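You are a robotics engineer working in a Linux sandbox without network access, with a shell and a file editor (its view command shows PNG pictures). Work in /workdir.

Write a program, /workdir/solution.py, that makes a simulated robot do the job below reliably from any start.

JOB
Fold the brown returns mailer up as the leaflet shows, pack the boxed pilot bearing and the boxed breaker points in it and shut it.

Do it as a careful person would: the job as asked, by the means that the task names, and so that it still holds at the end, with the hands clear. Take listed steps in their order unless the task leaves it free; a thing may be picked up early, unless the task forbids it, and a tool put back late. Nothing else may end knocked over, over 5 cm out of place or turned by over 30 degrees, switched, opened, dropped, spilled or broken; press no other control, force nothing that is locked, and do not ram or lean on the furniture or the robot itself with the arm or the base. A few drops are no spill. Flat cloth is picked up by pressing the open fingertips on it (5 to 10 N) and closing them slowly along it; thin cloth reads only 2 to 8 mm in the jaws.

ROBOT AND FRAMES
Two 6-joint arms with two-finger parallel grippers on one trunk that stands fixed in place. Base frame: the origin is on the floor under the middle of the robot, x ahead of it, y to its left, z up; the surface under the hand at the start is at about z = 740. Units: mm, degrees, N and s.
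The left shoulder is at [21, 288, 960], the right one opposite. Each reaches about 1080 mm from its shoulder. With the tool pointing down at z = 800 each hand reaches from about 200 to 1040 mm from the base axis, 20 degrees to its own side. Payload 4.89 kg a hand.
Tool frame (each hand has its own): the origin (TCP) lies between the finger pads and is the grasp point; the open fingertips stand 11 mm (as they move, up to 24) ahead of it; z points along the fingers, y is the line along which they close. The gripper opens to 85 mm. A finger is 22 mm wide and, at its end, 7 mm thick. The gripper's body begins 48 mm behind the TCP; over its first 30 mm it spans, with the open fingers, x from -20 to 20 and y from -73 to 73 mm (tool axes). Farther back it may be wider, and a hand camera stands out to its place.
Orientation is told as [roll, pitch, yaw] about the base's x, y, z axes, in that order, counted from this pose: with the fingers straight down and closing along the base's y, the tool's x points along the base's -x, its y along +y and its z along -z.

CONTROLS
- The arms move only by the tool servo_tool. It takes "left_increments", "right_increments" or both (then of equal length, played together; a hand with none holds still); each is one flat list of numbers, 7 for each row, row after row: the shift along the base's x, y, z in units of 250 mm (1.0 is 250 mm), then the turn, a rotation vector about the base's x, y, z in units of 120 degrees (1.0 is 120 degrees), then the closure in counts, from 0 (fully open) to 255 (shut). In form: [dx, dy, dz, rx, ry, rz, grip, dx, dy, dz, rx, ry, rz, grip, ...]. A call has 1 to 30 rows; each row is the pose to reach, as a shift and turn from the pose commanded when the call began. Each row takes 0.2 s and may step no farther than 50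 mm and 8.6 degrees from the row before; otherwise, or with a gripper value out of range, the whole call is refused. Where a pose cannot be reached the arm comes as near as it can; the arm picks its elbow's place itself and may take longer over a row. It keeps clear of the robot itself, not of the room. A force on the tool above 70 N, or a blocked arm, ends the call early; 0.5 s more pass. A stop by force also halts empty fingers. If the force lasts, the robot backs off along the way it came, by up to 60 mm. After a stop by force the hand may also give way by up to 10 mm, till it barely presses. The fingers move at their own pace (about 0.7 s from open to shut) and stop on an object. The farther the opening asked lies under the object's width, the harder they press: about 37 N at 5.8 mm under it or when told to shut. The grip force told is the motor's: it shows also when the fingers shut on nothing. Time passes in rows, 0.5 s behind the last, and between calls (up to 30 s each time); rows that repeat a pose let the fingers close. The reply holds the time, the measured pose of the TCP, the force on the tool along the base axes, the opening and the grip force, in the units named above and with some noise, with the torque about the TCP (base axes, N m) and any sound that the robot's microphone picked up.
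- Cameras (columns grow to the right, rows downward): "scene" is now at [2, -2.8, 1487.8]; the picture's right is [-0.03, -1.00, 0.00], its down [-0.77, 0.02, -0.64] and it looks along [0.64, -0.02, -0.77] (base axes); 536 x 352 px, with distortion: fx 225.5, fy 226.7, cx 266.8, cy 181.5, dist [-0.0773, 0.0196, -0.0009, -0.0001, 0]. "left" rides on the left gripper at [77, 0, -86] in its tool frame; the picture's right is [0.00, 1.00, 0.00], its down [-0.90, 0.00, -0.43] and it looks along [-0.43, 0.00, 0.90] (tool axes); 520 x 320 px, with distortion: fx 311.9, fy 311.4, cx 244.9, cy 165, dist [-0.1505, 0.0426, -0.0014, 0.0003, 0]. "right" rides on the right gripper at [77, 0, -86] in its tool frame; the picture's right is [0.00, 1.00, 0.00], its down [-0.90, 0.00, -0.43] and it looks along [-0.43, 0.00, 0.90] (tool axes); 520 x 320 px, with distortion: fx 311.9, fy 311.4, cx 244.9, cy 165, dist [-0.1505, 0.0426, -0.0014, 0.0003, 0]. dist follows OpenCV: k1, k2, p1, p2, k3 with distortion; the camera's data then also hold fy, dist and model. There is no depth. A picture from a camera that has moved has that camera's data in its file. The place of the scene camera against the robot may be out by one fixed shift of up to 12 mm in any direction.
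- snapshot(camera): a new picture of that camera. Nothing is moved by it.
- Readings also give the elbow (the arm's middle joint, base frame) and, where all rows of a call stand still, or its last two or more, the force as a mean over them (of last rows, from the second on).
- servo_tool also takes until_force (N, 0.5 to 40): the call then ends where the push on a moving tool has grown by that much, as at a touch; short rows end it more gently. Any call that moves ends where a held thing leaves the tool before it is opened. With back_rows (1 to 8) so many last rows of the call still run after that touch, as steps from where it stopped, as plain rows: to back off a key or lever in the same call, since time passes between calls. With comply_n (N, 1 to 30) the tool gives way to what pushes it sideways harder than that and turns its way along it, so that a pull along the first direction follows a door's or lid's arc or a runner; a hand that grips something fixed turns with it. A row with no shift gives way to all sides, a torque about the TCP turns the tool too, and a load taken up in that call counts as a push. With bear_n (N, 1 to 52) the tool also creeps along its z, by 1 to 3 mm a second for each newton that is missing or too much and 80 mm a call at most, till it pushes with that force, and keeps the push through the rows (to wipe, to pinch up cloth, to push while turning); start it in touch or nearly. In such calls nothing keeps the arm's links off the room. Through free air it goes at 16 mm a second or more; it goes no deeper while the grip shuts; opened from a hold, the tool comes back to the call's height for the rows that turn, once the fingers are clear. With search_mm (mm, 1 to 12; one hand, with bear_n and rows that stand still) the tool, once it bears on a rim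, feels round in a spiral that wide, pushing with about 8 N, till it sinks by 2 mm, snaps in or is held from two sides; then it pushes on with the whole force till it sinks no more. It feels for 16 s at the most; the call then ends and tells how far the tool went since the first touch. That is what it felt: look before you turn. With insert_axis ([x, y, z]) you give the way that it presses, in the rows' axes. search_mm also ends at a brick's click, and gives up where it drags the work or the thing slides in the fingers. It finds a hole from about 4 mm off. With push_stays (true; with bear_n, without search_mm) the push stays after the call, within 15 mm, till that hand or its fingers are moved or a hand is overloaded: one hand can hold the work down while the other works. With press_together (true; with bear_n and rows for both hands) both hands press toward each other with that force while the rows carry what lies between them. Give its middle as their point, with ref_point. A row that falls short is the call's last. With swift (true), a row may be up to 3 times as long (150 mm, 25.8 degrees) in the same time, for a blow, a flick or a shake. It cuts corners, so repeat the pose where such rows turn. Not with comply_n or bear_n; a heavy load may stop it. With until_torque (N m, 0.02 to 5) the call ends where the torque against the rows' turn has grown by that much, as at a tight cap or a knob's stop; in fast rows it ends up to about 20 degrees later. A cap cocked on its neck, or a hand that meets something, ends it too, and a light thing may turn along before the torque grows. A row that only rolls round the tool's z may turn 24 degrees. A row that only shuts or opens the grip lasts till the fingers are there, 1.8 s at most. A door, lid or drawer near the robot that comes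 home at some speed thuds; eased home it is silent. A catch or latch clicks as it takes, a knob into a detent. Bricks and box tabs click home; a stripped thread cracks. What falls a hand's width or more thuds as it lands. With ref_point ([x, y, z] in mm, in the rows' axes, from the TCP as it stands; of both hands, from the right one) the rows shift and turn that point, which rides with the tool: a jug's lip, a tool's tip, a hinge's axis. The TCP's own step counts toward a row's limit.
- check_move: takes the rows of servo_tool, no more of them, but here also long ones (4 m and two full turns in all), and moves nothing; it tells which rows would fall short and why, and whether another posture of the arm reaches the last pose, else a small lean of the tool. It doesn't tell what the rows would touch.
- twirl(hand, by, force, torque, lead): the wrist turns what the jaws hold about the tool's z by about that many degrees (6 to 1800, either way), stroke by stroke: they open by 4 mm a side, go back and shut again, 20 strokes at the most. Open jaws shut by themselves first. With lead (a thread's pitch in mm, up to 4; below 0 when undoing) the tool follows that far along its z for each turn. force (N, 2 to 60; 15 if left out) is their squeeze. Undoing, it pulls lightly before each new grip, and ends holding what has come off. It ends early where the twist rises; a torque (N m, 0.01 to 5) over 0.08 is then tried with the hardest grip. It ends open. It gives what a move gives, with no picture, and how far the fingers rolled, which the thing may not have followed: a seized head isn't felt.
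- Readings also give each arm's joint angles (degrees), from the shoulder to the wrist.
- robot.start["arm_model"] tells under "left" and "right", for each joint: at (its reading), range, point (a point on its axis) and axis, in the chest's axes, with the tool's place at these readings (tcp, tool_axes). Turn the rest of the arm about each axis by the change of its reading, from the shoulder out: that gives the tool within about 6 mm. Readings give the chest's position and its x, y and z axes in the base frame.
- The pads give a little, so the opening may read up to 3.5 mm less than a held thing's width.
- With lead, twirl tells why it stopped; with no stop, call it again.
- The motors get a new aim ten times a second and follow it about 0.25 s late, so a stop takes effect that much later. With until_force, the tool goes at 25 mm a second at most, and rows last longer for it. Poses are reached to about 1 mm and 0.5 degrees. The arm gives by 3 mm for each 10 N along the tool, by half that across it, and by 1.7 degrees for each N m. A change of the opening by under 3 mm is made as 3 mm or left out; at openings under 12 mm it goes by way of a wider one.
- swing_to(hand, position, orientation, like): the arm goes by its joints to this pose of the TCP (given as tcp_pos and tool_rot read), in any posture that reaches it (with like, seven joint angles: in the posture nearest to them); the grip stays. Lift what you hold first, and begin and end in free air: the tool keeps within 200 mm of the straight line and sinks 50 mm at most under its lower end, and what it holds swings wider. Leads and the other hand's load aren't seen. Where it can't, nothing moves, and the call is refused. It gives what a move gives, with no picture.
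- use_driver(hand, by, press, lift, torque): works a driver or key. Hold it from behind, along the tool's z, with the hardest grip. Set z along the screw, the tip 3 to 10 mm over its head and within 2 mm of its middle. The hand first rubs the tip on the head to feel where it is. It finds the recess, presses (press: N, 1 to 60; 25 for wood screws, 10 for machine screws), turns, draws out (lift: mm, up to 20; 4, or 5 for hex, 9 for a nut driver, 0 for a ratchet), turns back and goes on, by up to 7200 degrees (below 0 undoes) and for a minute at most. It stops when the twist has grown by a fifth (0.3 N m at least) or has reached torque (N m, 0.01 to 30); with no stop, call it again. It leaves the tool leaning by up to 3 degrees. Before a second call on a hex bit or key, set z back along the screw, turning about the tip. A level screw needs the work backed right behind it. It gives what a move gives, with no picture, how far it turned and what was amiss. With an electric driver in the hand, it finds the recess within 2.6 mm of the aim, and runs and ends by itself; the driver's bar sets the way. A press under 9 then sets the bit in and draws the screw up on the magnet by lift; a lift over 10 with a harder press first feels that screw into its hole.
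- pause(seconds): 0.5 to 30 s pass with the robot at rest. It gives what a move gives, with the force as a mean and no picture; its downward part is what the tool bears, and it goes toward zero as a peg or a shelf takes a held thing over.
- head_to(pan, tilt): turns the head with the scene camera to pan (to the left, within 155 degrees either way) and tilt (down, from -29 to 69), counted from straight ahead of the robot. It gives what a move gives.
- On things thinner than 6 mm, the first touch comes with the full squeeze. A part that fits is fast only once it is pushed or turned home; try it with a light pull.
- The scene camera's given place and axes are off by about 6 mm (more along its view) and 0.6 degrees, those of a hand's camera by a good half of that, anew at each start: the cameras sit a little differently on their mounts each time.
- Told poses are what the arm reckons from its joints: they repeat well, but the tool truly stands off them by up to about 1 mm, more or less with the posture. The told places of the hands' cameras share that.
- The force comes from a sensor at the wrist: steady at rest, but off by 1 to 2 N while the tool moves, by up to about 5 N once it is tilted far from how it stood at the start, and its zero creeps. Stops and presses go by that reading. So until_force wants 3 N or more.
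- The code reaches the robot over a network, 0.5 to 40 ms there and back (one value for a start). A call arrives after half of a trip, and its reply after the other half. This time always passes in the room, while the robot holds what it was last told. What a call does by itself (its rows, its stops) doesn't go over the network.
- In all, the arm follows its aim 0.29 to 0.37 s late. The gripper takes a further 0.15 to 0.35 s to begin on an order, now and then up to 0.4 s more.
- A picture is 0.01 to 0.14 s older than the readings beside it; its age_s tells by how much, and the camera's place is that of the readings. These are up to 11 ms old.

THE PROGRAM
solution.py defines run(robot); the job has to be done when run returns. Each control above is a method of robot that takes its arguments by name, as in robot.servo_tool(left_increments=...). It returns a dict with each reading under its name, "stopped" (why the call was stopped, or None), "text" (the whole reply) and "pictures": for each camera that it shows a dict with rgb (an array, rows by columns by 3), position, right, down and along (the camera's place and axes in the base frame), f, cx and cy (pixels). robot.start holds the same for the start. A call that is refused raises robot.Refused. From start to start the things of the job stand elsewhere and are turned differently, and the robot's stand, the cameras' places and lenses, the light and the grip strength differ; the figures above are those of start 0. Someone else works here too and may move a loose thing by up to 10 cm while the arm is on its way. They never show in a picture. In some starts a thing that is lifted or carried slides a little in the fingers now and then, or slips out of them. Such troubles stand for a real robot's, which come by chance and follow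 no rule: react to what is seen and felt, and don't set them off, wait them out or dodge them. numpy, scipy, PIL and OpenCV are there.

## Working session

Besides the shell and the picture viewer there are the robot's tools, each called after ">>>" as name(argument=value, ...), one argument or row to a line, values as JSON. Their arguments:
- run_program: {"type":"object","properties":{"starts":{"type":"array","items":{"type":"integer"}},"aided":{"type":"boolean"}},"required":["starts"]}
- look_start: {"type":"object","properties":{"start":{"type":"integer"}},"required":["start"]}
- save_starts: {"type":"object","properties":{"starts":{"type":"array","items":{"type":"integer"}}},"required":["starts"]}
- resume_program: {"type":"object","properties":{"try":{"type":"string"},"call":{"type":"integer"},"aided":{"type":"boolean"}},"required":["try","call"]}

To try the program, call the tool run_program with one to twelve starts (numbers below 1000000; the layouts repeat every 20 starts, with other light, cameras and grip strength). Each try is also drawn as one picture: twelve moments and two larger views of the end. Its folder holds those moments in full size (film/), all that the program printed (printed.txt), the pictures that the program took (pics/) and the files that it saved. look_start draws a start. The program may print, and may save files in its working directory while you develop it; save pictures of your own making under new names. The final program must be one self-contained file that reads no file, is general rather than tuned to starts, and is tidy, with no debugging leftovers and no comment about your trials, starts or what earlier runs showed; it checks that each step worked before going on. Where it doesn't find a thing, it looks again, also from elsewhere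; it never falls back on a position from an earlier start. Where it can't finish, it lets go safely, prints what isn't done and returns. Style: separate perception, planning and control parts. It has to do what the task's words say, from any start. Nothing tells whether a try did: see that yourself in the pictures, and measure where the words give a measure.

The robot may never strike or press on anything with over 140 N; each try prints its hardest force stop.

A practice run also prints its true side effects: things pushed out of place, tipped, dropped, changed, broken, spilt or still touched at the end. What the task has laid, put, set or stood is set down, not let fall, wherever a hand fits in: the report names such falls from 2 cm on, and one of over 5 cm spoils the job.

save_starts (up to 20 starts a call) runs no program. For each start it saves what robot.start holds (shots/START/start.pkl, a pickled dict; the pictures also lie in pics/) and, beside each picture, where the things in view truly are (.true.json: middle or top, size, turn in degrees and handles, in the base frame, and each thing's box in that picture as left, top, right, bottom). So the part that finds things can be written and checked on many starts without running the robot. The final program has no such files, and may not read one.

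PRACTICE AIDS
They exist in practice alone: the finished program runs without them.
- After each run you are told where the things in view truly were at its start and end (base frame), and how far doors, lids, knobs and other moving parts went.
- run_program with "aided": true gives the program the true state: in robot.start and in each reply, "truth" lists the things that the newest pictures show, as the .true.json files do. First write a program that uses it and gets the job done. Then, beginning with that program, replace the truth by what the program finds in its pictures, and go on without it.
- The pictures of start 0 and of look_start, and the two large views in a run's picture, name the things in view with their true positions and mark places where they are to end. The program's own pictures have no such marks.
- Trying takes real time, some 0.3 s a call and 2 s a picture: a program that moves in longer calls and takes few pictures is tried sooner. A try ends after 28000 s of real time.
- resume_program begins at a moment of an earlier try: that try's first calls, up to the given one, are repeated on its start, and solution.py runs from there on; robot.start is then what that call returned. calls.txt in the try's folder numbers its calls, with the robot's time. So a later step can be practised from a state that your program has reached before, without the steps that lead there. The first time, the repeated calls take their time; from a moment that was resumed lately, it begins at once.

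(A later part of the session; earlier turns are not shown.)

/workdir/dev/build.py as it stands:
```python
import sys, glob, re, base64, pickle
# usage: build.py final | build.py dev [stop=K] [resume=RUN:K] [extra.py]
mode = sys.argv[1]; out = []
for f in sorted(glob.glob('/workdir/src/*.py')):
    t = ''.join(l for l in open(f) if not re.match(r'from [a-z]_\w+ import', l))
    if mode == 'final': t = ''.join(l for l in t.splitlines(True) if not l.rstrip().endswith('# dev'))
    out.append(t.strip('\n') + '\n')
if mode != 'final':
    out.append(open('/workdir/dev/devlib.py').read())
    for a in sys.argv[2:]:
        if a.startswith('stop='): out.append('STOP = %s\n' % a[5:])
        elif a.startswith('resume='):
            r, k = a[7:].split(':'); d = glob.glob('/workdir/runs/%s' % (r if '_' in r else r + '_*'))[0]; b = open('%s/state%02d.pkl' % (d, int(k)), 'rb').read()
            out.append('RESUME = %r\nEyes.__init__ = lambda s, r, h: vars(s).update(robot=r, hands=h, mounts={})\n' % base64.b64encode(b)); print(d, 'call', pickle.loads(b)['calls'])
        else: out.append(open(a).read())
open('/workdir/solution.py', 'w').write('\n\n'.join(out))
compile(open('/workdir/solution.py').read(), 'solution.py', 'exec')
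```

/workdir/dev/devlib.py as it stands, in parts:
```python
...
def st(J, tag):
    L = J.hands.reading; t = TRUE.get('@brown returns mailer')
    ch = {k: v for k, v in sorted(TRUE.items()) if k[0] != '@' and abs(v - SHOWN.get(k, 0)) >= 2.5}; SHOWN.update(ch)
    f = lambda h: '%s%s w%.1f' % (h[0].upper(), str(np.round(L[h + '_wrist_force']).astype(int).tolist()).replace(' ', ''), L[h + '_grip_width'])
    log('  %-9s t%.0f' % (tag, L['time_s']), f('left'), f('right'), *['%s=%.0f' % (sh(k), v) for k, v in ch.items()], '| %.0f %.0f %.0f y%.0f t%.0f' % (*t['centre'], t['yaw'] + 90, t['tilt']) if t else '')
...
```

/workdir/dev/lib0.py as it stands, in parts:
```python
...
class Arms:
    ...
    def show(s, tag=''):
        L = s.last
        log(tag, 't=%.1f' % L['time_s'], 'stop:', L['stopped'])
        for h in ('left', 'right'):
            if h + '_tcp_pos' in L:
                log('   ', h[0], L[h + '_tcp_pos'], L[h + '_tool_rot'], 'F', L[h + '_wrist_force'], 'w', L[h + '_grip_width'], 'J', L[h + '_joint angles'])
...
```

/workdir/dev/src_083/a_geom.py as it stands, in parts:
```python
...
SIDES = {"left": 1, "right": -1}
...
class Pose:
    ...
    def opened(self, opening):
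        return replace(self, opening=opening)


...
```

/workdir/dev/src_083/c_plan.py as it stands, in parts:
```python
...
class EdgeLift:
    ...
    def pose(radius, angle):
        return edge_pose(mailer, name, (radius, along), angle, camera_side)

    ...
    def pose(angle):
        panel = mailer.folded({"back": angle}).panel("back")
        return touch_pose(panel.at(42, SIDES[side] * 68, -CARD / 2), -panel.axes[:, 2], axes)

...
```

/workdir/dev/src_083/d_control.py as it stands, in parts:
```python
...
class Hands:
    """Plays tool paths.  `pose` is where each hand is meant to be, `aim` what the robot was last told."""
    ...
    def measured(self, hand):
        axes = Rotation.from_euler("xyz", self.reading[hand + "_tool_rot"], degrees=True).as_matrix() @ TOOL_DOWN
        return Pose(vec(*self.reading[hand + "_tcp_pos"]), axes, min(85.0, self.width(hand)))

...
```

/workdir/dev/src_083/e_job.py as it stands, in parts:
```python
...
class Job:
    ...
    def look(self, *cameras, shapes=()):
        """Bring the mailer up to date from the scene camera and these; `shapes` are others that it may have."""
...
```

```bash
cd /workdir && python3 - <<'EOF'
import cv2,numpy as np
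d='runs/083_start235/pics/'
ims=[cv2.resize(cv2.imread(d+n+'.png'),(520,320)) for n in ('224_left','225_right','253_left','254_right','282_left','283_right')]
cv2.imwrite('/tmp/show.png',np.vstack([np.hstack(ims[i:i+2]) for i in (0,2,4)]))
EOF
grep -n "def stations" -A22 src/c_plan.py; grep -n "def rim_pin" -B1 -A120 src/c_plan.py | sed -n 1,150p
```

```text
44:def stations(table):
45-    """How far ahead the mailer is to lie while flat, while its back wall is raised, and from then on."""
46-    flat = min(table.back - 285, max(560, table.front + 135))
47-    return flat, min(flat, max(540, table.front + 45)), max(570, table.front + 70)
48-
49-
50-def drag_path(mailer, x):
51-    """Places that take the flat mailer to the middle and turn it straight where it is farthest from the leaflet."""
52-    (x0, y0, _), yaw = mailer.frame.origin, mailer.frame.yaw
53-    shares = np.linspace(0, 1, 13)[1:]
54-    legs = [(ramp(s, 0, 0.6), ramp(s, 0.3, 1)) if x < x0 else (ramp(s, 0.3, 1), ramp(s, 0, 0.6)) for s in shares]
55-    return [mailer.placed(x0 + (x - x0) * shift, y0 * (1 - shift), yaw * (1 - swing)) for shift, swing in legs]
56-
57-
58-def work_area(mailer, table):
59-    """For each grid cell, its distance from all that the mailer and the low hands will sweep over."""
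60-    flat, near, work = stations(table)
61-    places = [mailer, *drag_path(mailer, flat), mailer.placed(near, 0, 0)]
62-    shapes = [m.panel(name).place(slab) for m in places for name, slab in SLABS.items()]
63-    for x, size in ((work, (90, 740, 1)), (work + 50, (400, 480, 1))):
64-        shapes.append(Box(Frame.flat(x, 0, TABLE, 0), size).corners)
65-    free = np.ones(GRID.shape[:2], np.uint8)
66-    for corners in shapes:
321-
322:def rim_pin(mailer, hand):
323-    """The shut fingertips on the outer edge of the hand's own double wall, leaning out of the lid's way."""
324-    s = SIDES[hand]
325-    _, left, up = mailer.frame.axes.T
326-    axes = tool_axes(-up * cosd(28) - s * left * sind(28), s * left)
327-    return tip_pose(mailer.frame.at(-10, s * (HALF_WIDTH + CARD / 2), WALL + CARD), axes, SHUT, x=-4.0)
328-
329-
330-def lid_catch(mailer, hand):
331-    """Poses that begin behind the lid and push it forward, and those that then close in on its ridge."""
332-    start = min(mailer.angle("lid") - 12, 20)
333-    push = [ridge_pose(mailer, hand, lid, 58, -30, 85, reach=25) for lid in np.linspace(start, 32, 3)]
334-    return push, [ridge_pose(mailer, hand, *values) for values in ((34, 58, -22, 70), (39, 80, -10, 62))]
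335-
336-
337-def lid_steer(mailer, hand, extra):
338-    """Poses that pinch the tuck flap in, by `extra` degrees more than it needs, while it passes the rim."""
339-    course = [(44, 102, 4, 55), (49, 116, 13, 47), (54, 118, 18, 43), (59, 118, 22, 40), (65, 114, 26, 36)]
340-    return [ridge_pose(mailer, hand, lid, tuck + extra, lean, width - extra / 3) for lid, tuck, lean, width in course]
341-
342-
343-def lid_home(mailer, hand):
344-    """Poses that let the tuck flap go and press the lid down."""
345-    course = [(70, 100, 24), (80, 95, 12), (88, 90, 5), (93, 90, 5), (96, 90, 5)]
346-    return [ridge_pose(mailer, hand, *values, opening=60, reach=28) for values in course]
347-
348-
349-# --------------------------------------------------------------------------------------
350-# Poses on the parts
351-# --------------------------------------------------------------------------------------
352-
353-
354-def part_grip(box, hand):
355-    """Open jaws astride a part's width, the camera as nearly toward the robot as its shape allows."""
356-    length, width, _ = box.size
357-    best = 180 - SIDES[hand] * 15
358-    heading = best + wrap(box.frame.yaw - best, 90 if length == width else 180)
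359-    axes = tool_axes(-EZ, vec(cosd(heading), sind(heading), 0))
360-    return tip_pose(vec(*box.frame.origin[:2], TABLE + ITEM_TIP_HEIGHT), axes, width).opened(min(width + 30, 85.0))
361-
362-
363-def part_rest(mailer, side, width):
364-    """A held part on its lower edge in the half of the box across from `side`, to which the hand leans."""
365-    s = SIDES[side]
366-    offset, tilt = np.interp(width, (36, 52), (42, 32)), np.interp(width, (36, 52), (20, 16))
367-    edge = mailer.frame.at(0, -s * (offset - width / 2), CARD)
368-    return tip_pose(edge, side_axes(mailer, side, tilt), width, y=s * width / 2).backed(ITEM_TIP_HEIGHT).opened(SHUT)
369-
370-
371-def stowing_shift(mailer, box, alone=False):
372-    """The shift that takes a part in the box clear of the lid's flaps and, if it is `alone`, into one half."""
373-    x, y, _ = mailer.frame.local(box.corners).T
374-    side = np.sign(y.mean())
375-    far = (side * y).max()
376-    along = -28 - x.min() if x.min() < -39 else 0.0
377-    across = 62 - far if far > 71 or (alone and far < 46) else 0.0
378-    return mailer.frame.axes @ vec(along, side * across, 0)
379-
380-
381-def part_top(mailer, box):
382-    """The shut fingertips on a part in the box, the hand leaning clear of the lid."""
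383-    forward, _, up = mailer.frame.axes.T
384-    lean = np.interp(mailer.frame.local(box.frame.origin)[0], (-20, 20), (0, 14))
385-    axes = tool_axes(-up * cosd(lean) + forward * sind(lean), -forward)
386-    return tip_pose(box.frame.at(0, 0, box.size[2] / 2 + CARD), axes, SHUT)[ WARN:0@0.009] global loadsave.cpp:275 findDecoder imread_('runs/083_start235/pics/224_left.png'): can't open/read file: check file path/integrity
Traceback (most recent call last):
  File "<stdin>", line 3, in <module>
cv2.error: OpenCV(4.12.0) /io/opencv/modules/imgproc/src/resize.cpp:4208: error: (-215:Assertion failed) !ssize.empty() in function 'resize'
```

View /tmp/show.png

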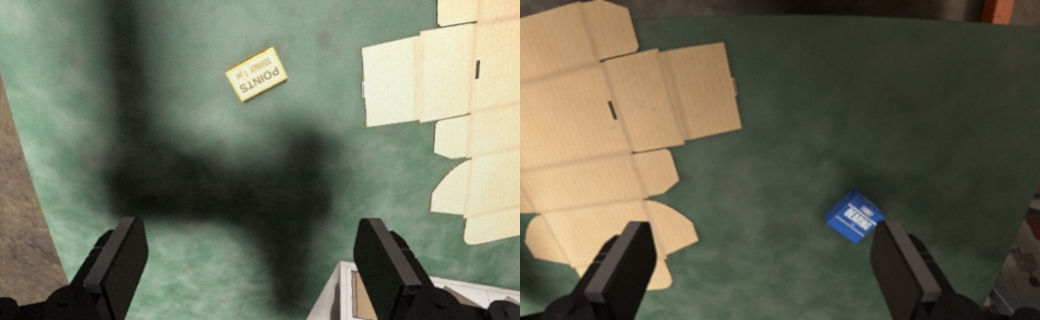

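```bash
cd /workdir && ls runs/083_start235/pics/*.png | tail -22 | xargs -n1 basename | tr '\n' ' '; sed -n 290,321p src/c_plan.py; cat src/d_control.py
```

```text
208_scene.png 210_right.png 212_right.png 216_scene.png 217_left.png 226_scene.png 227_right.png 239_scene.png 240_left.png 241_right.png 252_scene.png 253_left.png 254_right.png 283_scene.png 284_left.png 285_right.png 287_scene.png 288_left.png 289_right.png 313_scene.png 314_left.png 315_right.png 
def wing_pose(mailer, side, angle):
    """The shut fingertips on the outer face of a wing that is folded by `angle`."""
    name = side + " wing"
    panel = mailer.folded({name: angle}).panel(name)
    swing = np.interp(angle, (-30, 30, 130), (25, 0, -26))
    return touch_pose(panel.at(38, -SIDES[side] * 58, -CARD / 2), -panel.axes[:, 2], side_axes(mailer, side, 58, swing))


def wing_push(mailer, side, top=180.0):
    """Poses that come in behind a wing, fold it flat onto the lid and leave it."""
    push = [wing_pose(mailer, side, a) for a in np.linspace(-25, top, 18)]
    leave = [wing_pose(mailer, side, a) for a in np.linspace(160, 66, 5)]
    return [push[0].backed(50)] + push, leave + [leave[-1].backed(50)]


def ridge_pose(mailer, hand, lid, tuck, lean, opening, reach=None):
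    """Open jaws over the ridge between lid and tuck flap, leaning to the front by `lean`.

    The rear fingertip lies on the lid, `reach` from the ridge, or else where the other one meets the flap.
    """
    forward, left, up = mailer.frame.axes.T
    axes = tool_axes(-up * cosd(lean) + forward * sind(lean), SIDES[hand] * left)
    rear, front = lid - lean, lean + 180.0 - lid - tuck
    if reach is None:
        across = opening - CARD / 2 * (1 / cosd(rear) + 1 / cosd(front))
        reach = across / (sind(rear) / cosd(rear) + sind(front) / cosd(front)) / cosd(rear)
    panel = mailer.folded({"back": 90.0, "lid": lid}).panel("lid")
    spot = panel.at(LID - reach, -SIDES[hand] * 30, -CARD / 2)
    return tip_pose(spot, axes, opening, y=np.sign(axes[:, 1] @ forward) * opening / 2)


from a_geom import *  # dev
# ======================================================================================
# Control: the two hands
# ======================================================================================


class Trouble(Exception):
    """A step did not go as planned."""


def expect(condition, complaint):
    if not condition:
        raise Trouble(complaint)


def rotation_between(a, b):
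    """The turn from one pose to another, in degrees; the wrist cannot swing the camera round the far side."""
    short = Rotation.from_matrix(b.axes @ a.axes.T).as_rotvec(degrees=True)
    angle = np.linalg.norm(short)
    if angle > 130 and (turn(short, angle / 2) @ a.axes)[0, 0] > 0:
        return short * (1 - 360 / angle)
    return short


def blend(a, b, share):
    return Pose(
        a.position + (b.position - a.position) * share,
        Rotation.from_rotvec(rotation_between(a, b) * share, degrees=True).as_matrix() @ a.axes,
        a.opening + (b.opening - a.opening) * share,
    )


def strides(a, b, step, twist):
    """How many strides of `step` millimetres and `twist` degrees it takes from one pose to another."""
    return max(np.linalg.norm(b.position - a.position) / step, np.linalg.norm(rotation_between(a, b)) / twist)


class Hands:
    """Plays tool paths.  `pose` is where each hand is meant to be, `aim` what the robot was last told."""

    ROWS_PER_CALL = 30

    def __init__(self, robot):
        self.robot = robot
        self.reading = robot.start
        self.pose = {hand: self.measured(hand) for hand in SIDES}
        self.aim = dict(self.pose)
        self.aim_in_doubt = set()
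        self.clicks = 0

    def measured(self, hand):
        axes = Rotation.from_euler("xyz", self.reading[hand + "_tool_rot"], degrees=True).as_matrix() @ TOOL_DOWN
        return Pose(vec(*self.reading[hand + "_tcp_pos"]), axes, min(85.0, self.width(hand)))

    def width(self, hand):
        return float(self.reading[hand + "_grip_width"])

    def force(self, hand):
        return vec(*self.reading[hand + "_wrist_force"])

    def move(self, paths, step=45.0, twist=8.0, settle=0, **options):
        """Take each hand through its poses, in step with the other; False if a touch ended the move."""
        rows = self._rows(paths, step, twist)
        rows += rows[-1:] * settle
        interruptions = 0
        while rows:
            batch = list(takewhile(self._short_turn, rows[: self.ROWS_PER_CALL]))
            stopped = self._play(batch, options)
            if not stopped:
                rows = rows[len(batch) :]
            elif "left the tool" in stopped and interruptions < 4:
                # Flaps that spring about between the jaws count as lost; real losses show in the checks.
                interruptions += 1
                done = int(re.search(r"row (\d+)", stopped).group(1)) - 1
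                rest = rows[max(done, 0) :]
                rows = self._rows({hand: [row[hand] for row in rest] for hand in paths}, step, twist)
            elif "until_force" in options and "force" in stopped:
                return False
            else:
                raise Trouble(f"a move was cut short ({stopped})")
        return True

    def _rows(self, paths, step, twist):
        rows, last = [], {hand: self.pose[hand] for hand in paths}
        for index in range(max(len(path) for path in paths.values())):
            goal = {hand: path[min(index, len(path) - 1)] for hand, path in paths.items()}
            count = int(np.ceil(max(1, *[strides(last[hand], goal[hand], step, twist) for hand in paths])))
            rows += [{h: blend(last[h], goal[h], (k + 1) / count) for h in paths} for k in range(count)]
            last = goal
        return rows

    def _play(self, rows, options):
        moving, rested = list(rows[0]), len(rows) > 1 and rows[-1] is rows[-2]
        held = {hand: self.pose[hand] for hand in SIDES if hand not in moving and self.aim[hand] is not self.pose[hand]}
        rows = [{**held, **row} for row in rows]
        increments = {hand + "_increments": self._increments(hand, [row[hand] for row in rows]) for hand in rows[0]}
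        self.reading = self.robot.servo_tool(**increments, **options)
        self.pose.update(rows[-1])
        self.aim.update(rows[-1])
        self.clicks += "click" in str(self.reading.get("heard"))
        stopped = self.reading["stopped"]
        astray = any(np.linalg.norm(self.measured(hand).position - self.pose[hand].position) > 24 for hand in moving)
        short = astray or "out of reach" in self.reading["text"]
        if stopped or short: log("  !!", stopped if stopped and ("left the tool" in stopped or "as was asked" in stopped) else self.reading["text"][:900])  # dev
        else: lag(self)  # dev
        heard(self.reading)  # dev
        if stopped or short:
            self._read_aim(SIDES if stopped else moving)
            self.pose.update({hand: self.aim[hand] for hand in moving})
            self.aim_in_doubt.update(moving if "until_force" in options else ())
        elif rested:
            # After a touch a hand may stand off its aim; that shows only once it rests in free air.
            at_ease = {hand for hand in self.aim_in_doubt if np.linalg.norm(self.force(hand)) < 3}
            self._read_aim(at_ease)
            self.aim_in_doubt -= at_ease
        return stopped or ("out of reach" if short else None)

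    def _read_aim(self, hands):
        self.aim.update({hand: self.measured(hand).opened(self.pose[hand].opening) for hand in hands})

    def _short_turn(self, row):
        return all(np.linalg.norm(rotation_between(self.aim[hand], pose)) < 170 for hand, pose in row.items())

    def _increments(self, hand, poses):
        start, numbers = self.aim[hand], []
        for pose in poses:
            rotation = Rotation.from_matrix(pose.axes @ start.axes.T).as_rotvec(degrees=True)
            closure = int(round(np.clip(255 * (1 - pose.opening / 85.0), 0, 255)))
            numbers += [*map(float, (pose.position - start.position) / 250), *map(float, rotation / 120), closure]
        return numbers

    def go(self, hand, *poses, **options):
        return self.move({hand: list(poses)}, **options)

    def jaws(self, opening, *hands):
        self.move({hand: [self.pose[hand].opened(opening)] for hand in hands}, settle=1)

    def wait(self, seconds):
        """Hold still: a crease takes its set with time."""
        self.reading = self.robot.pause(seconds=seconds)

    def feel(self, hand, pose, force):
        """Go slowly toward a pose until the hand meets something; True if it got there."""
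        return self.go(hand, pose, step=5.0, until_force=force)

    def enter(self, hand, pose):
        """Go to a pose among things, through what should be free air."""
        expect(self.feel(hand, pose, 7.0), "something was in the way")
```

```bash
cd /workdir && python3 - <<'EOF'
import cv2,numpy as np
d='runs/083_start235/pics/'
ims=[cv2.resize(cv2.imread(d+n+'.png'),(520,320)) for n in ('253_left','254_right','284_left','285_right','314_left','315_right')]
cv2.imwrite('/tmp/show.png',np.vstack([np.hstack(ims[i:i+2]) for i in (0,2,4)]))
EOF
python3 dev/build.py dev
```

```text
(no output)
```

View /tmp/show.png

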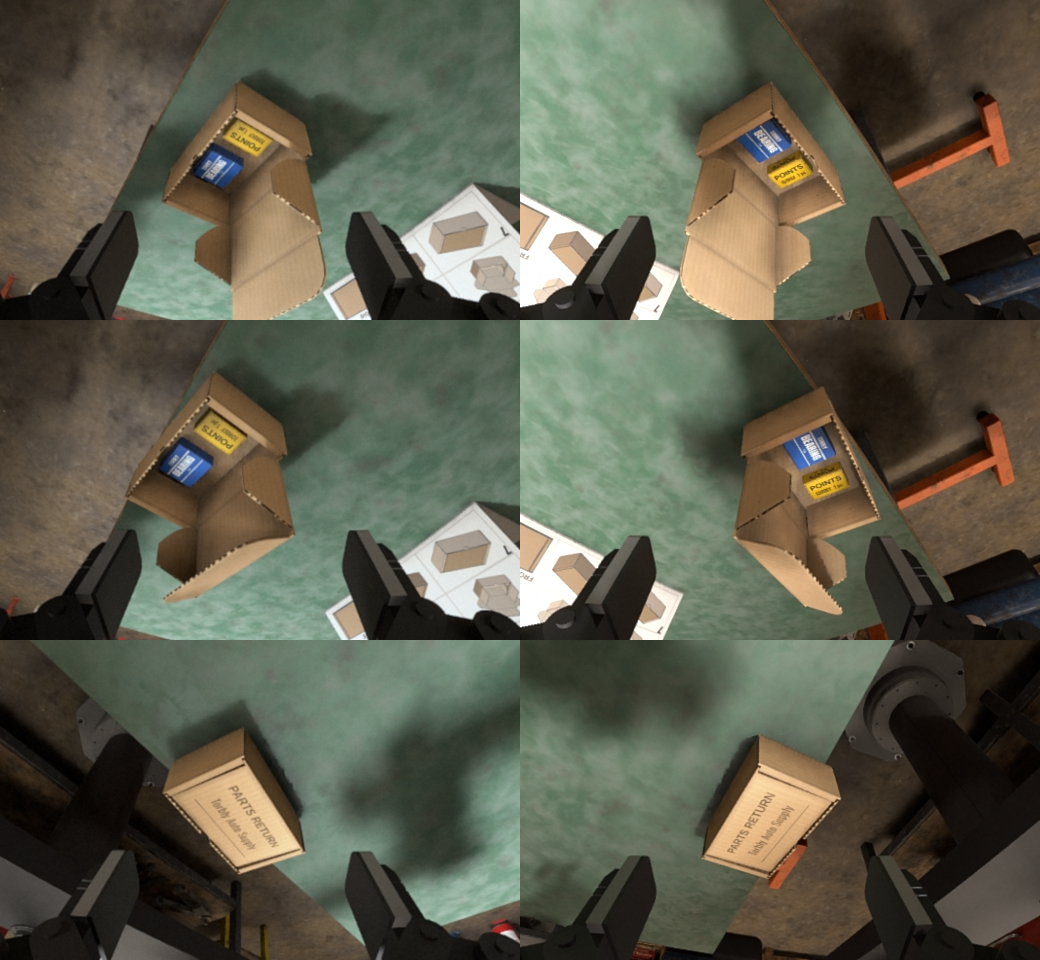

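>>> run_program(
  starts=[235],
  aided=true,
)

```text
start 235: the program ran to its end; ended at 433 s after 255 calls; force stops 0; side effects: none; picture: runs/084_start235/film.png
truly, at the start (base frame, mm): brown returns mailer middle [577.0, -28.0, 741.0], turned -81.0 degrees; boxed pilot bearing middle [700.0, 333.0, 749.0], turned 51.0 degrees; brown returns mailer inside top [581.0, -28.0, 743.0], turned -81.0 degrees; boxed breaker points middle [668.0, -335.0, 749.0], turned 153.0 degrees; brown returns mailer right inner wall middle [608.0, -215.0, 741.0], turned to -0.0 degrees (shut 90.0, open 0.0); brown returns mailer right wall top middle [602.0, -181.0, 741.0], turned to -0.0 degrees (shut 90.0, open 0.0); brown returns mailer left inner wall middle [546.0, 158.0, 741.0], turned to -0.0 degrees (shut 90.0, open 0.0); brown returns mailer right front ear middle [514.0, -148.0, 741.0], turned to -0.0 degrees (shut 90.0, open 0.0); brown returns mailer right outer wall middle [596.0, -147.0, 741.0], turned to -0.0 degrees (shut 90.0, open 0.0); brown returns mailer left wall top middle [551.0, 125.0, 741.0], turned to -0.0 degrees (shut 90.0, open 0.0); brown returns mailer left back ear middle [640.0, 91.0, 741.0], turned to 0.0 degrees (shut 90.0, open 0.0); brown returns mailer left lid wing middle [722.0, 97.0, 741.0], turned to 0.0 degrees (shut 90.0, open 0.0); brown returns mailer left outer wall middle [557.0, 90.0, 741.0], turned to -0.0 degrees (shut 90.0, open 0.0); brown returns mailer right back ear middle [675.0, -121.0, 741.0], turned to 0.0 degrees (shut 90.0, open 0.0); brown returns mailer front wall middle [495.0, -42.0, 741.0], turned to 0.0 degrees (shut 90.0, open 0.0); brown returns mailer left front ear middle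 [479.0, 65.0, 741.0], turned to -0.0 degrees (shut 90.0, open 0.0)
truly, at the end (base frame, mm): brown returns mailer left wall top middle [575.0, 85.0, 804.0], turned to 92.3 degrees (shut 90.0, open 0.0); brown returns mailer right wall top middle [567.0, -85.0, 804.0], turned to 91.3 degrees (shut 90.0, open 0.0); brown returns mailer left lid wing middle [576.0, 77.0, 779.0], turned to 89.5 degrees (shut 90.0, open 0.0); brown returns mailer left outer wall middle [575.0, 89.0, 773.0], turned to 89.6 degrees (shut 90.0, open 0.0); brown returns mailer left inner wall middle [575.0, 81.0, 774.0], turned to 87.0 degrees (shut 90.0, open 0.0); brown returns mailer right lid wing middle [569.0, -77.0, 779.0], turned to 89.6 degrees (shut 90.0, open 0.0); brown returns mailer right outer wall middle [567.0, -88.0, 773.0], turned to 89.6 degrees (shut 90.0, open 0.0); brown returns mailer right inner wall middle [567.0, -81.0, 774.0], turned to 88.0 degrees (shut 90.0, open 0.0); brown returns mailer lid middle [571.0, 0.0, 802.0], turned to 91.5 degrees (shut 90.0, open 0.0); brown returns mailer back wall middle [622.0, -2.0, 773.0], turned to 91.1 degrees (shut 90.0, open 0.0); brown returns mailer front wall middle [519.0, 3.0, 773.0], turned to 89.2 degrees (shut 90.0, open 0.0)
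truly, parts that move: brown returns mailer right inner wall turns from 90 (shut) to 0 (open) degrees: -0 at the start, -0 to 108.5 on the way, 88 at the end; brown returns mailer right wall top turns from 90 (shut) to 0 (open) degrees: -0 at the start, -0 to 98.2 on the way, 91.3 at the end; brown returns mailer left inner wall turns from 90 (shut) to 0 (open) degrees: -0 at the start, -0 to 107.9 on the way, 87 at the end; brown returns mailer right front ear turns from 90 (shut) to 0 (open) degrees: -0 at the start, -0 to 169.4 on the way, 89.4 at the end; brown returns mailer right outer wall turns from 90 (shut) to 0 (open) degrees: -0 at the start, -0 to 90.4 on the way, 89.6 at the end; brown returns mailer left wall top turns from 90 (shut) to 0 (open) degrees: -0 at the start, -0 to 98.8 on the way, 92.3 at the end; brown returns mailer left back ear turns from 90 (shut) to 0 (open) degrees: 0 at the start, -50.3 to 165.8 on the way, 89.4 at the end; brown returns mailer left lid wing turns from 90 (shut) to 0 (open) degrees: 0 at the start, 0 to 168.1 on the way, 89.5 at the end
The mailer is folded, packed and shut.
```

```bash
cd /workdir && cat dev/build.py; sed -n 1,27p dev/devlib.py; sed -n 46,90p dev/devlib.py; ls runs/084_start235 | tr '\n' ' '; sed -n '/== 12/,$p' runs/084_start235/log.txt | cut -c1-260
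```

```text
import sys, glob, re, base64, pickle
# usage: build.py final | build.py dev [stop=K] [resume=RUN:K] [extra.py]
mode = sys.argv[1]; out = []
for f in sorted(glob.glob('/workdir/src/*.py')):
    t = ''.join(l for l in open(f) if not re.match(r'from [a-z]_\w+ import', l))
    if mode == 'final': t = ''.join(l for l in t.splitlines(True) if not l.rstrip().endswith('# dev'))
    out.append(t.strip('\n') + '\n')
if mode != 'final':
    out.append(open('/workdir/dev/devlib.py').read())
    for a in sys.argv[2:]:
        if a.startswith('stop='): out.append('STOP = %s\n' % a[5:])
        elif a.startswith('resume='):
            r, k = a[7:].split(':'); d = glob.glob('/workdir/runs/%s' % (r if '_' in r else r + '_*'))[0]; b = open('%s/state%02d.pkl' % (d, int(k)), 'rb').read()
            out.append('RESUME = %r\nEyes.__init__ = lambda s, r, h: vars(s).update(robot=r, hands=h, mounts={})\n' % base64.b64encode(b)); print(d, 'call', pickle.loads(b)['calls'])
        else: out.append(open(a).read())
open('/workdir/solution.py', 'w').write('\n\n'.join(out))
compile(open('/workdir/solution.py').read(), 'solution.py', 'exec')
import pickle, base64
def log(*a):
    with open('log.txt', 'a') as f: f.write(' '.join(map(str, a)) + '\n')
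TN = {'inner wall': 'inner', 'wall top': 'top', 'outer wall': 'outer', 'lid wing': 'wing', 'front wall': 'front', 'back wall': 'back', 'tuck flap': 'tuck', 'brown returns mailer ': ''}
TRUE = {}; SHOWN = {}; RESUME = None; STOP = 99; CALLS = [0]; NOW = {}; SHOT = []
def absorb(r):
    NOW.clear(); NOW['t'] = r.get('time_s', 0)
    for t in r.get('truth') or []:
        n = t['name']
        if 'now' in t:
            for a, b in TN.items(): n = n.replace(a, b)
            TRUE[n] = t['now']
        elif 'centre' in t: TRUE['@' + n] = t
class Counted:
    def __init__(s, r): s.r = r; s.start = r.start; s.Refused = r.Refused; absorb(r.start)
    def __getattr__(s, k):
        def call(**a):
            CALLS[0] += 1; out = getattr(s.r, k)(**a); absorb(out)
            if k == 'snapshot': SHOT.append((a['camera'], out))
            return out
        return call
def sh(n): return n.replace('left ', 'L').replace('right ', 'R').replace('front ear', 'fe').replace('back ear', 'be')
def st(J, tag):
    L = J.hands.reading; t = TRUE.get('@brown returns mailer')
    ch = {k: v for k, v in sorted(TRUE.items()) if k[0] != '@' and abs(v - SHOWN.get(k, 0)) >= 2.5}; SHOWN.update(ch)
    f = lambda h: '%s%s w%.1f' % (h[0].upper(), str(np.round(L[h + '_wrist_force']).astype(int).tolist()).replace(' ', ''), L[h + '_grip_width'])
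    log('  %-9s t%.0f' % (tag, L['time_s']), f('left'), f('right'), *['%s=%.0f' % (sh(k), v) for k, v in ch.items()], '| %.0f %.0f %.0f y%.0f t%.0f' % (*t['centre'], t['yaw'] + 90, t['tilt']) if t else '')
def checkpoint(J, index, name):
    if RESUME:
        S = pickle.loads(base64.b64decode(RESUME))
        if index < S['index']: return True
        if index == S['index']:
            vars(J).update(full(S['job'])); J.hands.pose = full(S['pose']); J.hands.aim = dict(J.hands.pose); J.eyes.mounts.update(S['mounts']); J.eyes.table_tints = S['tint']; J.eyes.table = J.table; CALLS[0] = S['calls']
    if index >= STOP: return True
    log('== %d %s (call %d)' % (index, name, CALLS[0]))
    pickle.dump({'index': index, 'calls': CALLS[0], 'job': flat({k: v for k, v in vars(J).items() if k not in ('hands', 'eyes')}), 'pose': flat(J.hands.pose), 'mounts': J.eyes.mounts, 'tint': J.eyes.table_tints}, open('state%02d.pkl' % index, 'wb'))
def heard(r):
    if r.get('heard'): log('  ** t=%.1f' % r['time_s'], r['heard'])

def _pr(*a): log('PRINT', *a); __import__('builtins').print(*a)
print = _pr
def lag(H):
    for h in SIDES:
        m = H.measured(h); d = np.linalg.norm(m.position - H.aim[h].position); a = np.linalg.norm(rotation_between(m, H.aim[h]))
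        if np.linalg.norm(H.force(h)) < 4 and (d > 2.5 or a > 1.5): log('  lag', h, 't%.0f %.1f mm %.1f deg' % (H.reading['time_s'], d, a))
calls.txt film film.png log.txt pics printed.txt seen01.pkl seen02.pkl seen03.pkl seen04.pkl seen05.pkl seen06.pkl seen07.pkl seen08.pkl seen09.pkl seen10.pkl seen11.pkl seen12.pkl seen13.pkl seen14.pkl seen15.pkl seen16.pkl seen17.pkl seen18.pkl seen19.pkl seen20.pkl seen21.pkl seen22.pkl solution.py state00.pkl state01.pkl state02.pkl state03.pkl state04.pkl state05.pkl state06.pkl state07.pkl state08.pkl state09.pkl state10.pkl state11.pkl state12.pkl == 12 tuck the lid in (call 224)
  pinned    t381 L[1,1,0] w85.2 R[-6,-5,34] w0.0 Lwing=90 lid=-1 | 575 -5 741 y-2 t0
  tuck      t390 L[4,1,8] w3.3 R[-2,-8,31] w0.0 lid=-33 tuck=109 | 578 -4 741 y-3 t0
  closed    t405 L[3,0,1] w70.8 R[-2,-7,31] w0.0 lid=36 tuck=54 | 578 -3 741 y-3 t0
  caught    t408 L[1,0,2] w62.7 R[0,-2,0] w0.0 tuck=79 | 578 -1 741 y-2 t0
  steer     t409 L[-1,1,3] w54.0 R[0,-3,0] w0.0 lid=44 tuck=100 | 578 -1 741 y-2 t0
  steer     t411 L[0,0,4] w48.3 R[0,-2,0] w0.0 lid=48 Rinner=88 Rtop=92 tuck=108 | 581 0 741 y-2 t0
  steer     t412 L[1,0,3] w43.2 R[0,-2,0] w0.0 lid=53 tuck=112 | 580 0 741 y-2 t0
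  steer     t413 L[2,2,2] w41.1 R[0,-2,-1] w0.0 lid=57 | 579 0 741 y-2 t0
  steer     t414 L[1,1,2] w36.3 R[0,-2,0] w0.0 lid=62 tuck=118 | 574 0 741 y-2 t0
  home      t416 L[3,1,3] w61.2 R[0,-2,-1] w0.0 lid=65 tuck=105 | 571 0 741 y-3 t0
  home      t418 L[1,1,3] w60.9 R[0,-2,0] w0.0 lid=76 tuck=100 | 571 0 741 y-3 t0
  home      t419 L[2,0,2] w60.9 R[0,-2,0] w0.0 lid=86 tuck=93 | 571 0 741 y-3 t0
  home      t420 L[0,1,3] w60.9 R[0,-2,-1] w0.0 lid=92 tuck=88 | 571 0 741 y-3 t0
  home      t421 L[1,2,10] w61.5 R[0,-2,-1] w0.0 | 571 0 741 y-3 t0
      scan {'lid': 85} -26
      share 0.98 [(273, 13), (135, 0), (136, 0)]
  seen22 t0 572 -2 y-3.2 err +1.4 -1.9 -0.2
PRINT The mailer is folded, packed and shut.
```

```bash
cd /workdir && for d in runs/07[018]_start* runs/08[124]_start* runs/061_start*; do [ -f $d/log.txt ] || continue; echo -n "${d#runs/} "; sed -n '/== 12/,$p' $d/log.txt | grep -E "^  (pinned|tuck|closed|caught|home)" | awk '{if($1=="home"){h=$0}else{printf "%s %s %s %s| ", substr($1,1,2), $3, $5, $(NF-4)","$(NF-3)","$(NF-1)}} END{n=split(h,a," "); print "home",a[5],a[n-4]","a[n-3]","a[n-1]}'; done | cut -c1-230
```

```text
070_start140 pi L[0,1,0] R[-6,-1,38] 573,-1,y0| tu L[2,5,6] R[-2,-4,35] 574,-1,y0| ca L[0,0,3] R[0,-3,35] 575,0,y0| home R[1,-3,34] 574,0,y0
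070_start141 pi L[0,1,0] R[-10,-2,40] 570,1,y1| tu L[1,1,6] R[-4,-5,37] 571,2,y0| ca L[1,-1,2] R[-3,-2,38] 568,4,y3| home R[0,-2,34] 568,4,y3
070_start142 pi L[0,0,1] R[-9,-5,39] 570,4,y2| tu L[3,0,10] R[-3,-7,37] 571,5,y2| ca L[0,1,2] R[-4,-5,38] 569,6,y3| home R[2,-7,38] 571,7,y3
070_start143 pi L[0,0,-1] R[-6,-3,39] 572,0,y0| tu L[-3,-6,3] R[-1,-6,36] 573,1,y-1| ca L[8,4,16] R[0,-6,34] 573,2,y-1| home R[2,-4,36] 573,3,y0
070_start144 pi L[1,0,1] R[-7,-1,41] 574,-3,y0| tu L[0,1,8] R[-2,-4,37] 575,-3,y0| ca L[0,-1,3] R[0,-4,36] 575,-2,y0| home R[1,-4,35] 575,-2,y0
070_start145 pi L[0,-1,-1] R[-6,-3,35] 576,-2,y-1| tu L[-1,-3,8] R[-2,-5,32] 577,-1,y-1| ca L[0,0,3] R[-1,-5,30] 577,0,y-1| home R[3,-5,32] 577,1,y-1
070_start146 pi L[-1,0,-1] R[-8,-2,43] 569,3,y2| tu L[2,1,8] R[-3,-5,39] 569,4,y2| ca L[0,0,2] R[-1,-1,37] 565,6,y5| home R[1,-3,36] 565,7,y5
070_start147 pi L[0,0,1] R[-6,-7,39] 573,2,y2| tu L[0,1,9] R[0,-7,35] 574,3,y2| ca L[1,0,2] R[-1,-7,38] 572,5,y3| home R[3,-6,36] 573,5,y3
071_start148 pi L[0,0,0] R[-10,-4,37] 573,-3,y0| tu L[2,2,9] R[-2,-6,32] 574,-2,y0| ca L[0,0,2] R[-1,-6,32] 574,-1,y0| home R[2,-4,33] 575,-1,y1
071_start149 pi L[0,-1,0] R[-8,-3,36] 574,-4,y-2| tu L[3,-2,9] R[-3,-5,32] 576,-4,y-3| ca L[-1,0,3] R[-1,-4,31] 576,-3,y-3| home R[1,0,0] 574,1,y-3
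071_start150 pi L[2,1,0] R[-7,-4,37] 597,4,y2| tu L[2,3,7] R[0,-4,34] 598,5,y2| ca L[2,0,2] R[0,-4,34] 593,7,y5| home R[0,-4,34] 594,8,y5
071_start151 pi L[0,0,0] R[-6,-4,34] 572,-2,y0| tu L[1,1,6] R[-1,-6,32] 574,-1,y-1| ca L[0,-1,2] R[2,-6,31] 574,0,y-1| home R[0,-4,34] 575,1,y0
071_start152 pi L[1,1,0] R[-8,-5,39] 575,1,y-1| tu L[-4,4,5] R[-3,-5,37] 577,1,y-1| ca L[0,0,1] R[-2,-5,36] 577,2,y-1| home R[-1,-5,36] 578,3,y-1
071_start153 pi L[0,0,0] R[-5,-5,39] 570,0,y1| tu L[-1,0,9] R[1,-7,35] 572,1,y0| ca L[0,-1,3] R[2,-6,33] 572,2,y1| home R[2,-5,33] 572,3,y1
071_start154 pi L[1,0,-1] R[-7,-2,41] 574,2,y0| tu L[3,-2,2] R[-2,-4,38] 575,2,y-1| ca L[0,2,2] R[0,-4,37] 575,3,y-1| home R[2,-5,36] 575,4,y0
071_start155 pi L[0,0,0] R[-7,-4,38] 574,1,y1| tu L[-1,-3,9] R[-2,-6,35] 575,1,y1| ca L[0,1,2] R[-1,-5,35] 575,2,y1| home R[0,-6,33] 575,3,y1
071_start156 pi L[0,0,0] R[-10,0,37] 569,0,y1| tu L[1,-1,7] R[-5,-2,34] 570,0,y1| ca L[1,-1,2] R[2,-1,32] 568,2,y2| home R[-2,-3,33] 569,3,y2
071_start157 pi L[0,0,-1] R[-4,-4,42] 570,2,y2| tu L[-2,0,2] R[-1,-5,41] 570,2,y1| ca L[-1,0,2] R[1,-3,38] 570,3,y2| home R[3,-4,38] 570,4,y2
071_start158 pi L[0,-1,1] R[-8,-2,39] 574,-1,y-1| tu L[1,-6,9] R[-2,-4,35] 576,0,y-2| ca L[0,0,2] R[-1,-4,35] 577,0,y-2| home R[0,-6,33] 576,2,y-2
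071_start159 pi L[0,2,1] R[-6,-5,36] 573,-2,y0| tu L[1,1,10] R[-2,-7,33] 574,-1,y-1| ca L[2,0,4] R[-1,-6,31] 574,0,y-1| home R[0,-6,32] 574,1,y-1
078_start160 pi L[0,0,0] R[-8,-2,41] 569,1,y0| tu L[4,3,7] R[-2,-4,38] 571,1,y0| cl L[2,0,-1] R[0,-2,36] 571,2,y0| ca L[0,-1,1] R[0,-2,36] 571,2,y0| home R[1,-2,35] 571,3,y0
078_start161 pi L[0,0,-1] R[-6,-2,39] 574,0,y-2| tu L[2,-1,6] R[-2,-5,35] 575,0,y-2| cl L[4,2,0] R[-2,-4,34] 575,1,y-2| ca L[0,1,2] R[-1,-4,34] 575,1,y-2| home R[0,-5,32] 575,3,y-2
078_start162 pi L[0,-1,0] R[-6,-1,39] 568,1,y2| tu L[4,1,7] R[-1,-5,34] 569,2,y2| cl L[3,1,2] R[2,-4,34] 569,2,y2| ca L[3,1,1] R[1,-4,34] 569,2,y2| home R[5,-4,36] 569,3,y2
078_start163 pi L[0,0,1] R[-6,-2,39] 576,3,y1| tu L[1,2,6] R[-2,-5,36] 577,3,y1| cl L[3,1,1] R[-1,-5,35] 577,3,y1| ca L[0,1,3] R[-1,-4,34] 577,3,y1| home R[1,-3,38] 578,5,y1
081_start11 pi L[0,0,-1] R[-8,-4,37] 571,2,y3| tu L[2,2,9] R[-5,-6,34] 572,3,y2| cl L[2,0,1] R[-4,-4,33] 572,4,y3| ca L[0,0,2] R[-3,-5,33] 572,4,y3| home R[-2,-6,32] 572,6,y3
081_start200 pi L[-1,1,2] R[-8,-1,41] 570,1,y2| tu L[-1,6,12] R[-2,-3,37] 571,1,y2| cl L[1,-2,0] R[-2,-3,36] 571,1,y2| ca L[-1,0,2] R[-1,-3,36] 571,1,y2| home R[0,-3,35] 571,2,y2
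082_start172 pi L[1,0,0] R[-8,-4,36] 569,2,y1| tu L[3,2,11] R[-3,-6,33] 570,3,y1| cl L[3,-1,2] R[-2,-5,32] 570,4,y1| ca L[1,0,3] R[-1,-4,32] 570,4,y1| home R[-2,-6,32] 570,5,y1
082_start173 pi L[0,0,0] R[-6,-3,41] 569,3,y2| tu L[3,0,10] R[-2,-6,38] 570,3,y2| cl L[2,1,1] R[-1,-4,37] 570,4,y2| ca L[0,0,2] R[-1,-4,37] 570,4,y2| home R[2,-3,37] 570,5,y2
082_start174 pi L[0,0,-1] R[-9,-4,33] 574,-4,y-3| tu L[2,2,8] R[-3,-6,29] 576,-3,y-4| cl L[2,-1,3] R[-2,-5,28] 576,-2,y-3| ca L[2,1,2] R[-3,-9,30] 576,-2,y-3| home R[-2,-8,29] 576,-1,y-3
082_start175 pi L[-1,0,0] R[-8,-3,38] 571,-2,y-1| tu L[-1,-4,10] R[-4,-4,35] 573,-1,y-1| cl L[4,2,2] R[-3,-4,35] 573,0,y-1| ca L[0,1,3] R[-3,-5,34] 573,0,y-1| home R[-5,-9,33] 573,1,y-1
082_start176 pi L[0,2,1] R[-7,-5,38] 569,-3,y0| tu L[0,3,11] R[-3,-8,34] 570,-2,y0| cl L[3,1,-2] R[-3,-7,34] 570,-2,y0| ca L[0,0,1] R[-2,-7,33] 570,-2,y0| home R[0,-7,33] 571,-1,y0
082_start177 pi L[-1,0,0] R[-9,-4,40] 572,-3,y-1| tu L[-1,-6,7] R[-4,-7,37] 573,-2,y-1| cl L[2,1,0] R[-2,-6,36] 573,-2,y-1| ca L[0,-1,2] R[-2,-6,36] 573,-2,y-1| home R[0,-5,37] 574,0,y-1
084_start235 pi L[1,1,0] R[-6,-5,34] 575,-5,y-2| tu L[4,1,8] R[-2,-8,31] 578,-4,y-3| cl L[3,0,1] R[-2,-7,31] 578,-3,y-3| ca L[1,0,2] R[0,-2,0] 578,-1,y-2| home R[0,-2,-1] 571,0,y-3
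061_start117 pi L[0,0,0] R[-7,-3,38] 573,1,y1| tu L[2,-1,9] R[-2,-5,35] 574,1,y1| ca L[0,-1,2] R[-1,-4,34] 573,2,y2| home R[-1,-4,36] 574,4,y2
061_start118 pi L[1,1,2] R[-7,-1,42] 570,3,y3| tu L[-2,-2,13] R[-4,-4,40] 571,3,y3| ca L[2,1,2] R[-3,-2,43] 570,5,y4| home R[1,-3,40] 570,5,y4
061_start119 pi L[0,-1,0] R[-6,-2,37] 577,-1,y1| tu L[0,-8,8] R[-3,-4,35] 578,0,y1| ca L[0,-1,2] R[-2,-6,33] 577,1,y1| home R[2,-6,34] 577,1,y1
061_start120 pi L[1,1,0] R[-9,-3,38] 572,1,y1| tu L[4,-1,9] R[-5,-5,36] 572,1,y1| ca L[2,1,1] R[-3,-4,35] 572,2,y1| home R[-2,-5,34] 572,3,y1
061_start129 pi L[0,0,-1] R[-6,-1,37] 571,-2,y0| tu L[0,0,6] R[-3,-4,34] 572,-1,y0| ca L[1,-2,1] R[-4,-6,35] 569,1,y2| home R[0,0,0] 571,4,y1
061_start130 pi L[0,0,0] R[-6,-1,37] 599,-2,y-1| tu L[4,-1,13] R[-2,-3,34] 601,-2,y-1| ca L[0,0,1] R[-1,-3,33] 601,-2,y-1| home R[-1,-5,38] 601,-1,y-1
```

```bash
cd /workdir && cat > dev/relook.py <<'EOF'
_checkpoint = checkpoint
def checkpoint(J, index, name):
    skip = _checkpoint(J, index, name)
    if not skip and not NOW.get('relooked') and not globals().get('RELOOKED'):
        globals()['RELOOKED'] = True
        J.hands.pose = {h: J.hands.measured(h).opened(J.hands.pose[h].opening) for h in SIDES}; J.hands.aim = dict(J.hands.pose)
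        J.look("left", "right")
    return skip
_move = Hands.move
def _logged(H, paths, *a, **k):
    try: return _move(H, paths, *a, **k)
    finally: st(type('J', (), {'hands': H}), 'mv' + ''.join(h[0] for h in paths))
Hands.move = _logged
EOF
python3 dev/build.py dev resume=084_start235:12 dev/relook.py
```

```text
/workdir/runs/084_start235 call 224
```

>>> resume_program(
  try="083_start235",
  call=225,
  aided=true,
)

```text
start 235: the program ran to its end; ended at 471 s after 62 calls; force stops 0; side effects: none; picture: runs/085_start235/film.png
truly, at the start (base frame, mm): brown returns mailer middle [577.0, -28.0, 741.0], turned -81.0 degrees; boxed pilot bearing middle [700.0, 333.0, 749.0], turned 51.0 degrees; brown returns mailer inside top [581.0, -28.0, 743.0], turned -81.0 degrees; boxed breaker points middle [668.0, -335.0, 749.0], turned 153.0 degrees; brown returns mailer right inner wall middle [608.0, -215.0, 741.0], turned to -0.0 degrees (shut 90.0, open 0.0); brown returns mailer right wall top middle [602.0, -181.0, 741.0], turned to -0.0 degrees (shut 90.0, open 0.0); brown returns mailer left inner wall middle [546.0, 158.0, 741.0], turned to -0.0 degrees (shut 90.0, open 0.0); brown returns mailer right front ear middle [514.0, -148.0, 741.0], turned to -0.0 degrees (shut 90.0, open 0.0); brown returns mailer right outer wall middle [596.0, -147.0, 741.0], turned to -0.0 degrees (shut 90.0, open 0.0); brown returns mailer left wall top middle [551.0, 125.0, 741.0], turned to -0.0 degrees (shut 90.0, open 0.0); brown returns mailer left back ear middle [640.0, 91.0, 741.0], turned to 0.0 degrees (shut 90.0, open 0.0); brown returns mailer left lid wing middle [722.0, 97.0, 741.0], turned to 0.0 degrees (shut 90.0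, open 0.0); brown returns mailer left outer wall middle [557.0, 90.0, 741.0], turned to -0.0 degrees (shut 90.0, open 0.0); brown returns mailer right back ear middle [675.0, -121.0, 741.0], turned to 0.0 degrees (shut 90.0, open 0.0); brown returns mailer front wall middle [495.0, -42.0, 741.0], turned to 0.0 degrees (shut 90.0, open 0.0); brown returns mailer left front ear middle [479.0, 65.0, 741.0], turned to -0.0 degrees (shut 90.0, open 0.0)
truly, at the end (base frame, mm): brown returns mailer left wall top middle [537.0, 98.0, 804.0], turned to 91.9 degrees (shut 90.0, open 0.0); brown returns mailer right wall top middle [510.0, -70.0, 804.0], turned to 91.6 degrees (shut 90.0, open 0.0); brown returns mailer left lid wing middle [537.0, 89.0, 779.0], turned to 92.8 degrees (shut 90.0, open 0.0); brown returns mailer left outer wall middle [537.0, 101.0, 773.0], turned to 89.6 degrees (shut 90.0, open 0.0); brown returns mailer right lid wing middle [513.0, -62.0, 779.0], turned to 89.5 degrees (shut 90.0, open 0.0); brown returns mailer left inner wall middle [536.0, 94.0, 774.0], turned to 87.4 degrees (shut 90.0, open 0.0); brown returns mailer right outer wall middle [510.0, -73.0, 773.0], turned to 89.6 degrees (shut 90.0, open 0.0); brown returns mailer right inner wall middle [511.0, -66.0, 774.0], turned to 87.8 degrees (shut 90.0, open 0.0); brown returns mailer lid middle [524.0, 14.0, 802.0], turned to 91.5 degrees (shut 90.0, open 0.0); brown returns mailer back wall middle [574.0, 6.0, 773.0], turned to 91.2 degrees (shut 90.0, open 0.0); brown returns mailer front wall middle [472.0, 22.0, 773.0], turned to 89.2 degrees (shut 90.0, open 0.0)
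truly, parts that move: brown returns mailer right inner wall turns from 90 (shut) to 0 (open) degrees: -0 at the start, -0 to 109.6 on the way, 87.8 at the end; brown returns mailer right wall top turns from 90 (shut) to 0 (open) degrees: -0 at the start, -0 to 98.3 on the way, 91.6 at the end; brown returns mailer left inner wall turns from 90 (shut) to 0 (open) degrees: -0 at the start, -0 to 109.4 on the way, 87.4 at the end; brown returns mailer right front ear turns from 90 (shut) to 0 (open) degrees: -0 at the start, -0 to 169.8 on the way, 89.4 at the end; brown returns mailer right outer wall turns from 90 (shut) to 0 (open) degrees: -0 at the start, -0 to 90.4 on the way, 89.6 at the end; brown returns mailer left wall top turns from 90 (shut) to 0 (open) degrees: -0 at the start, -0 to 99.3 on the way, 91.9 at the end; brown returns mailer left back ear turns from 90 (shut) to 0 (open) degrees: 0 at the start, -49.5 to 166.1 on the way, 89.4 at the end; brown returns mailer left lid wing turns from 90 (shut) to 0 (open) degrees: 0 at the start, 0 to 170.1 on the way, 92.8 at the end
Could not tuck the lid in: the tuck flap is stuck
The mailer is folded, packed and shut.
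```

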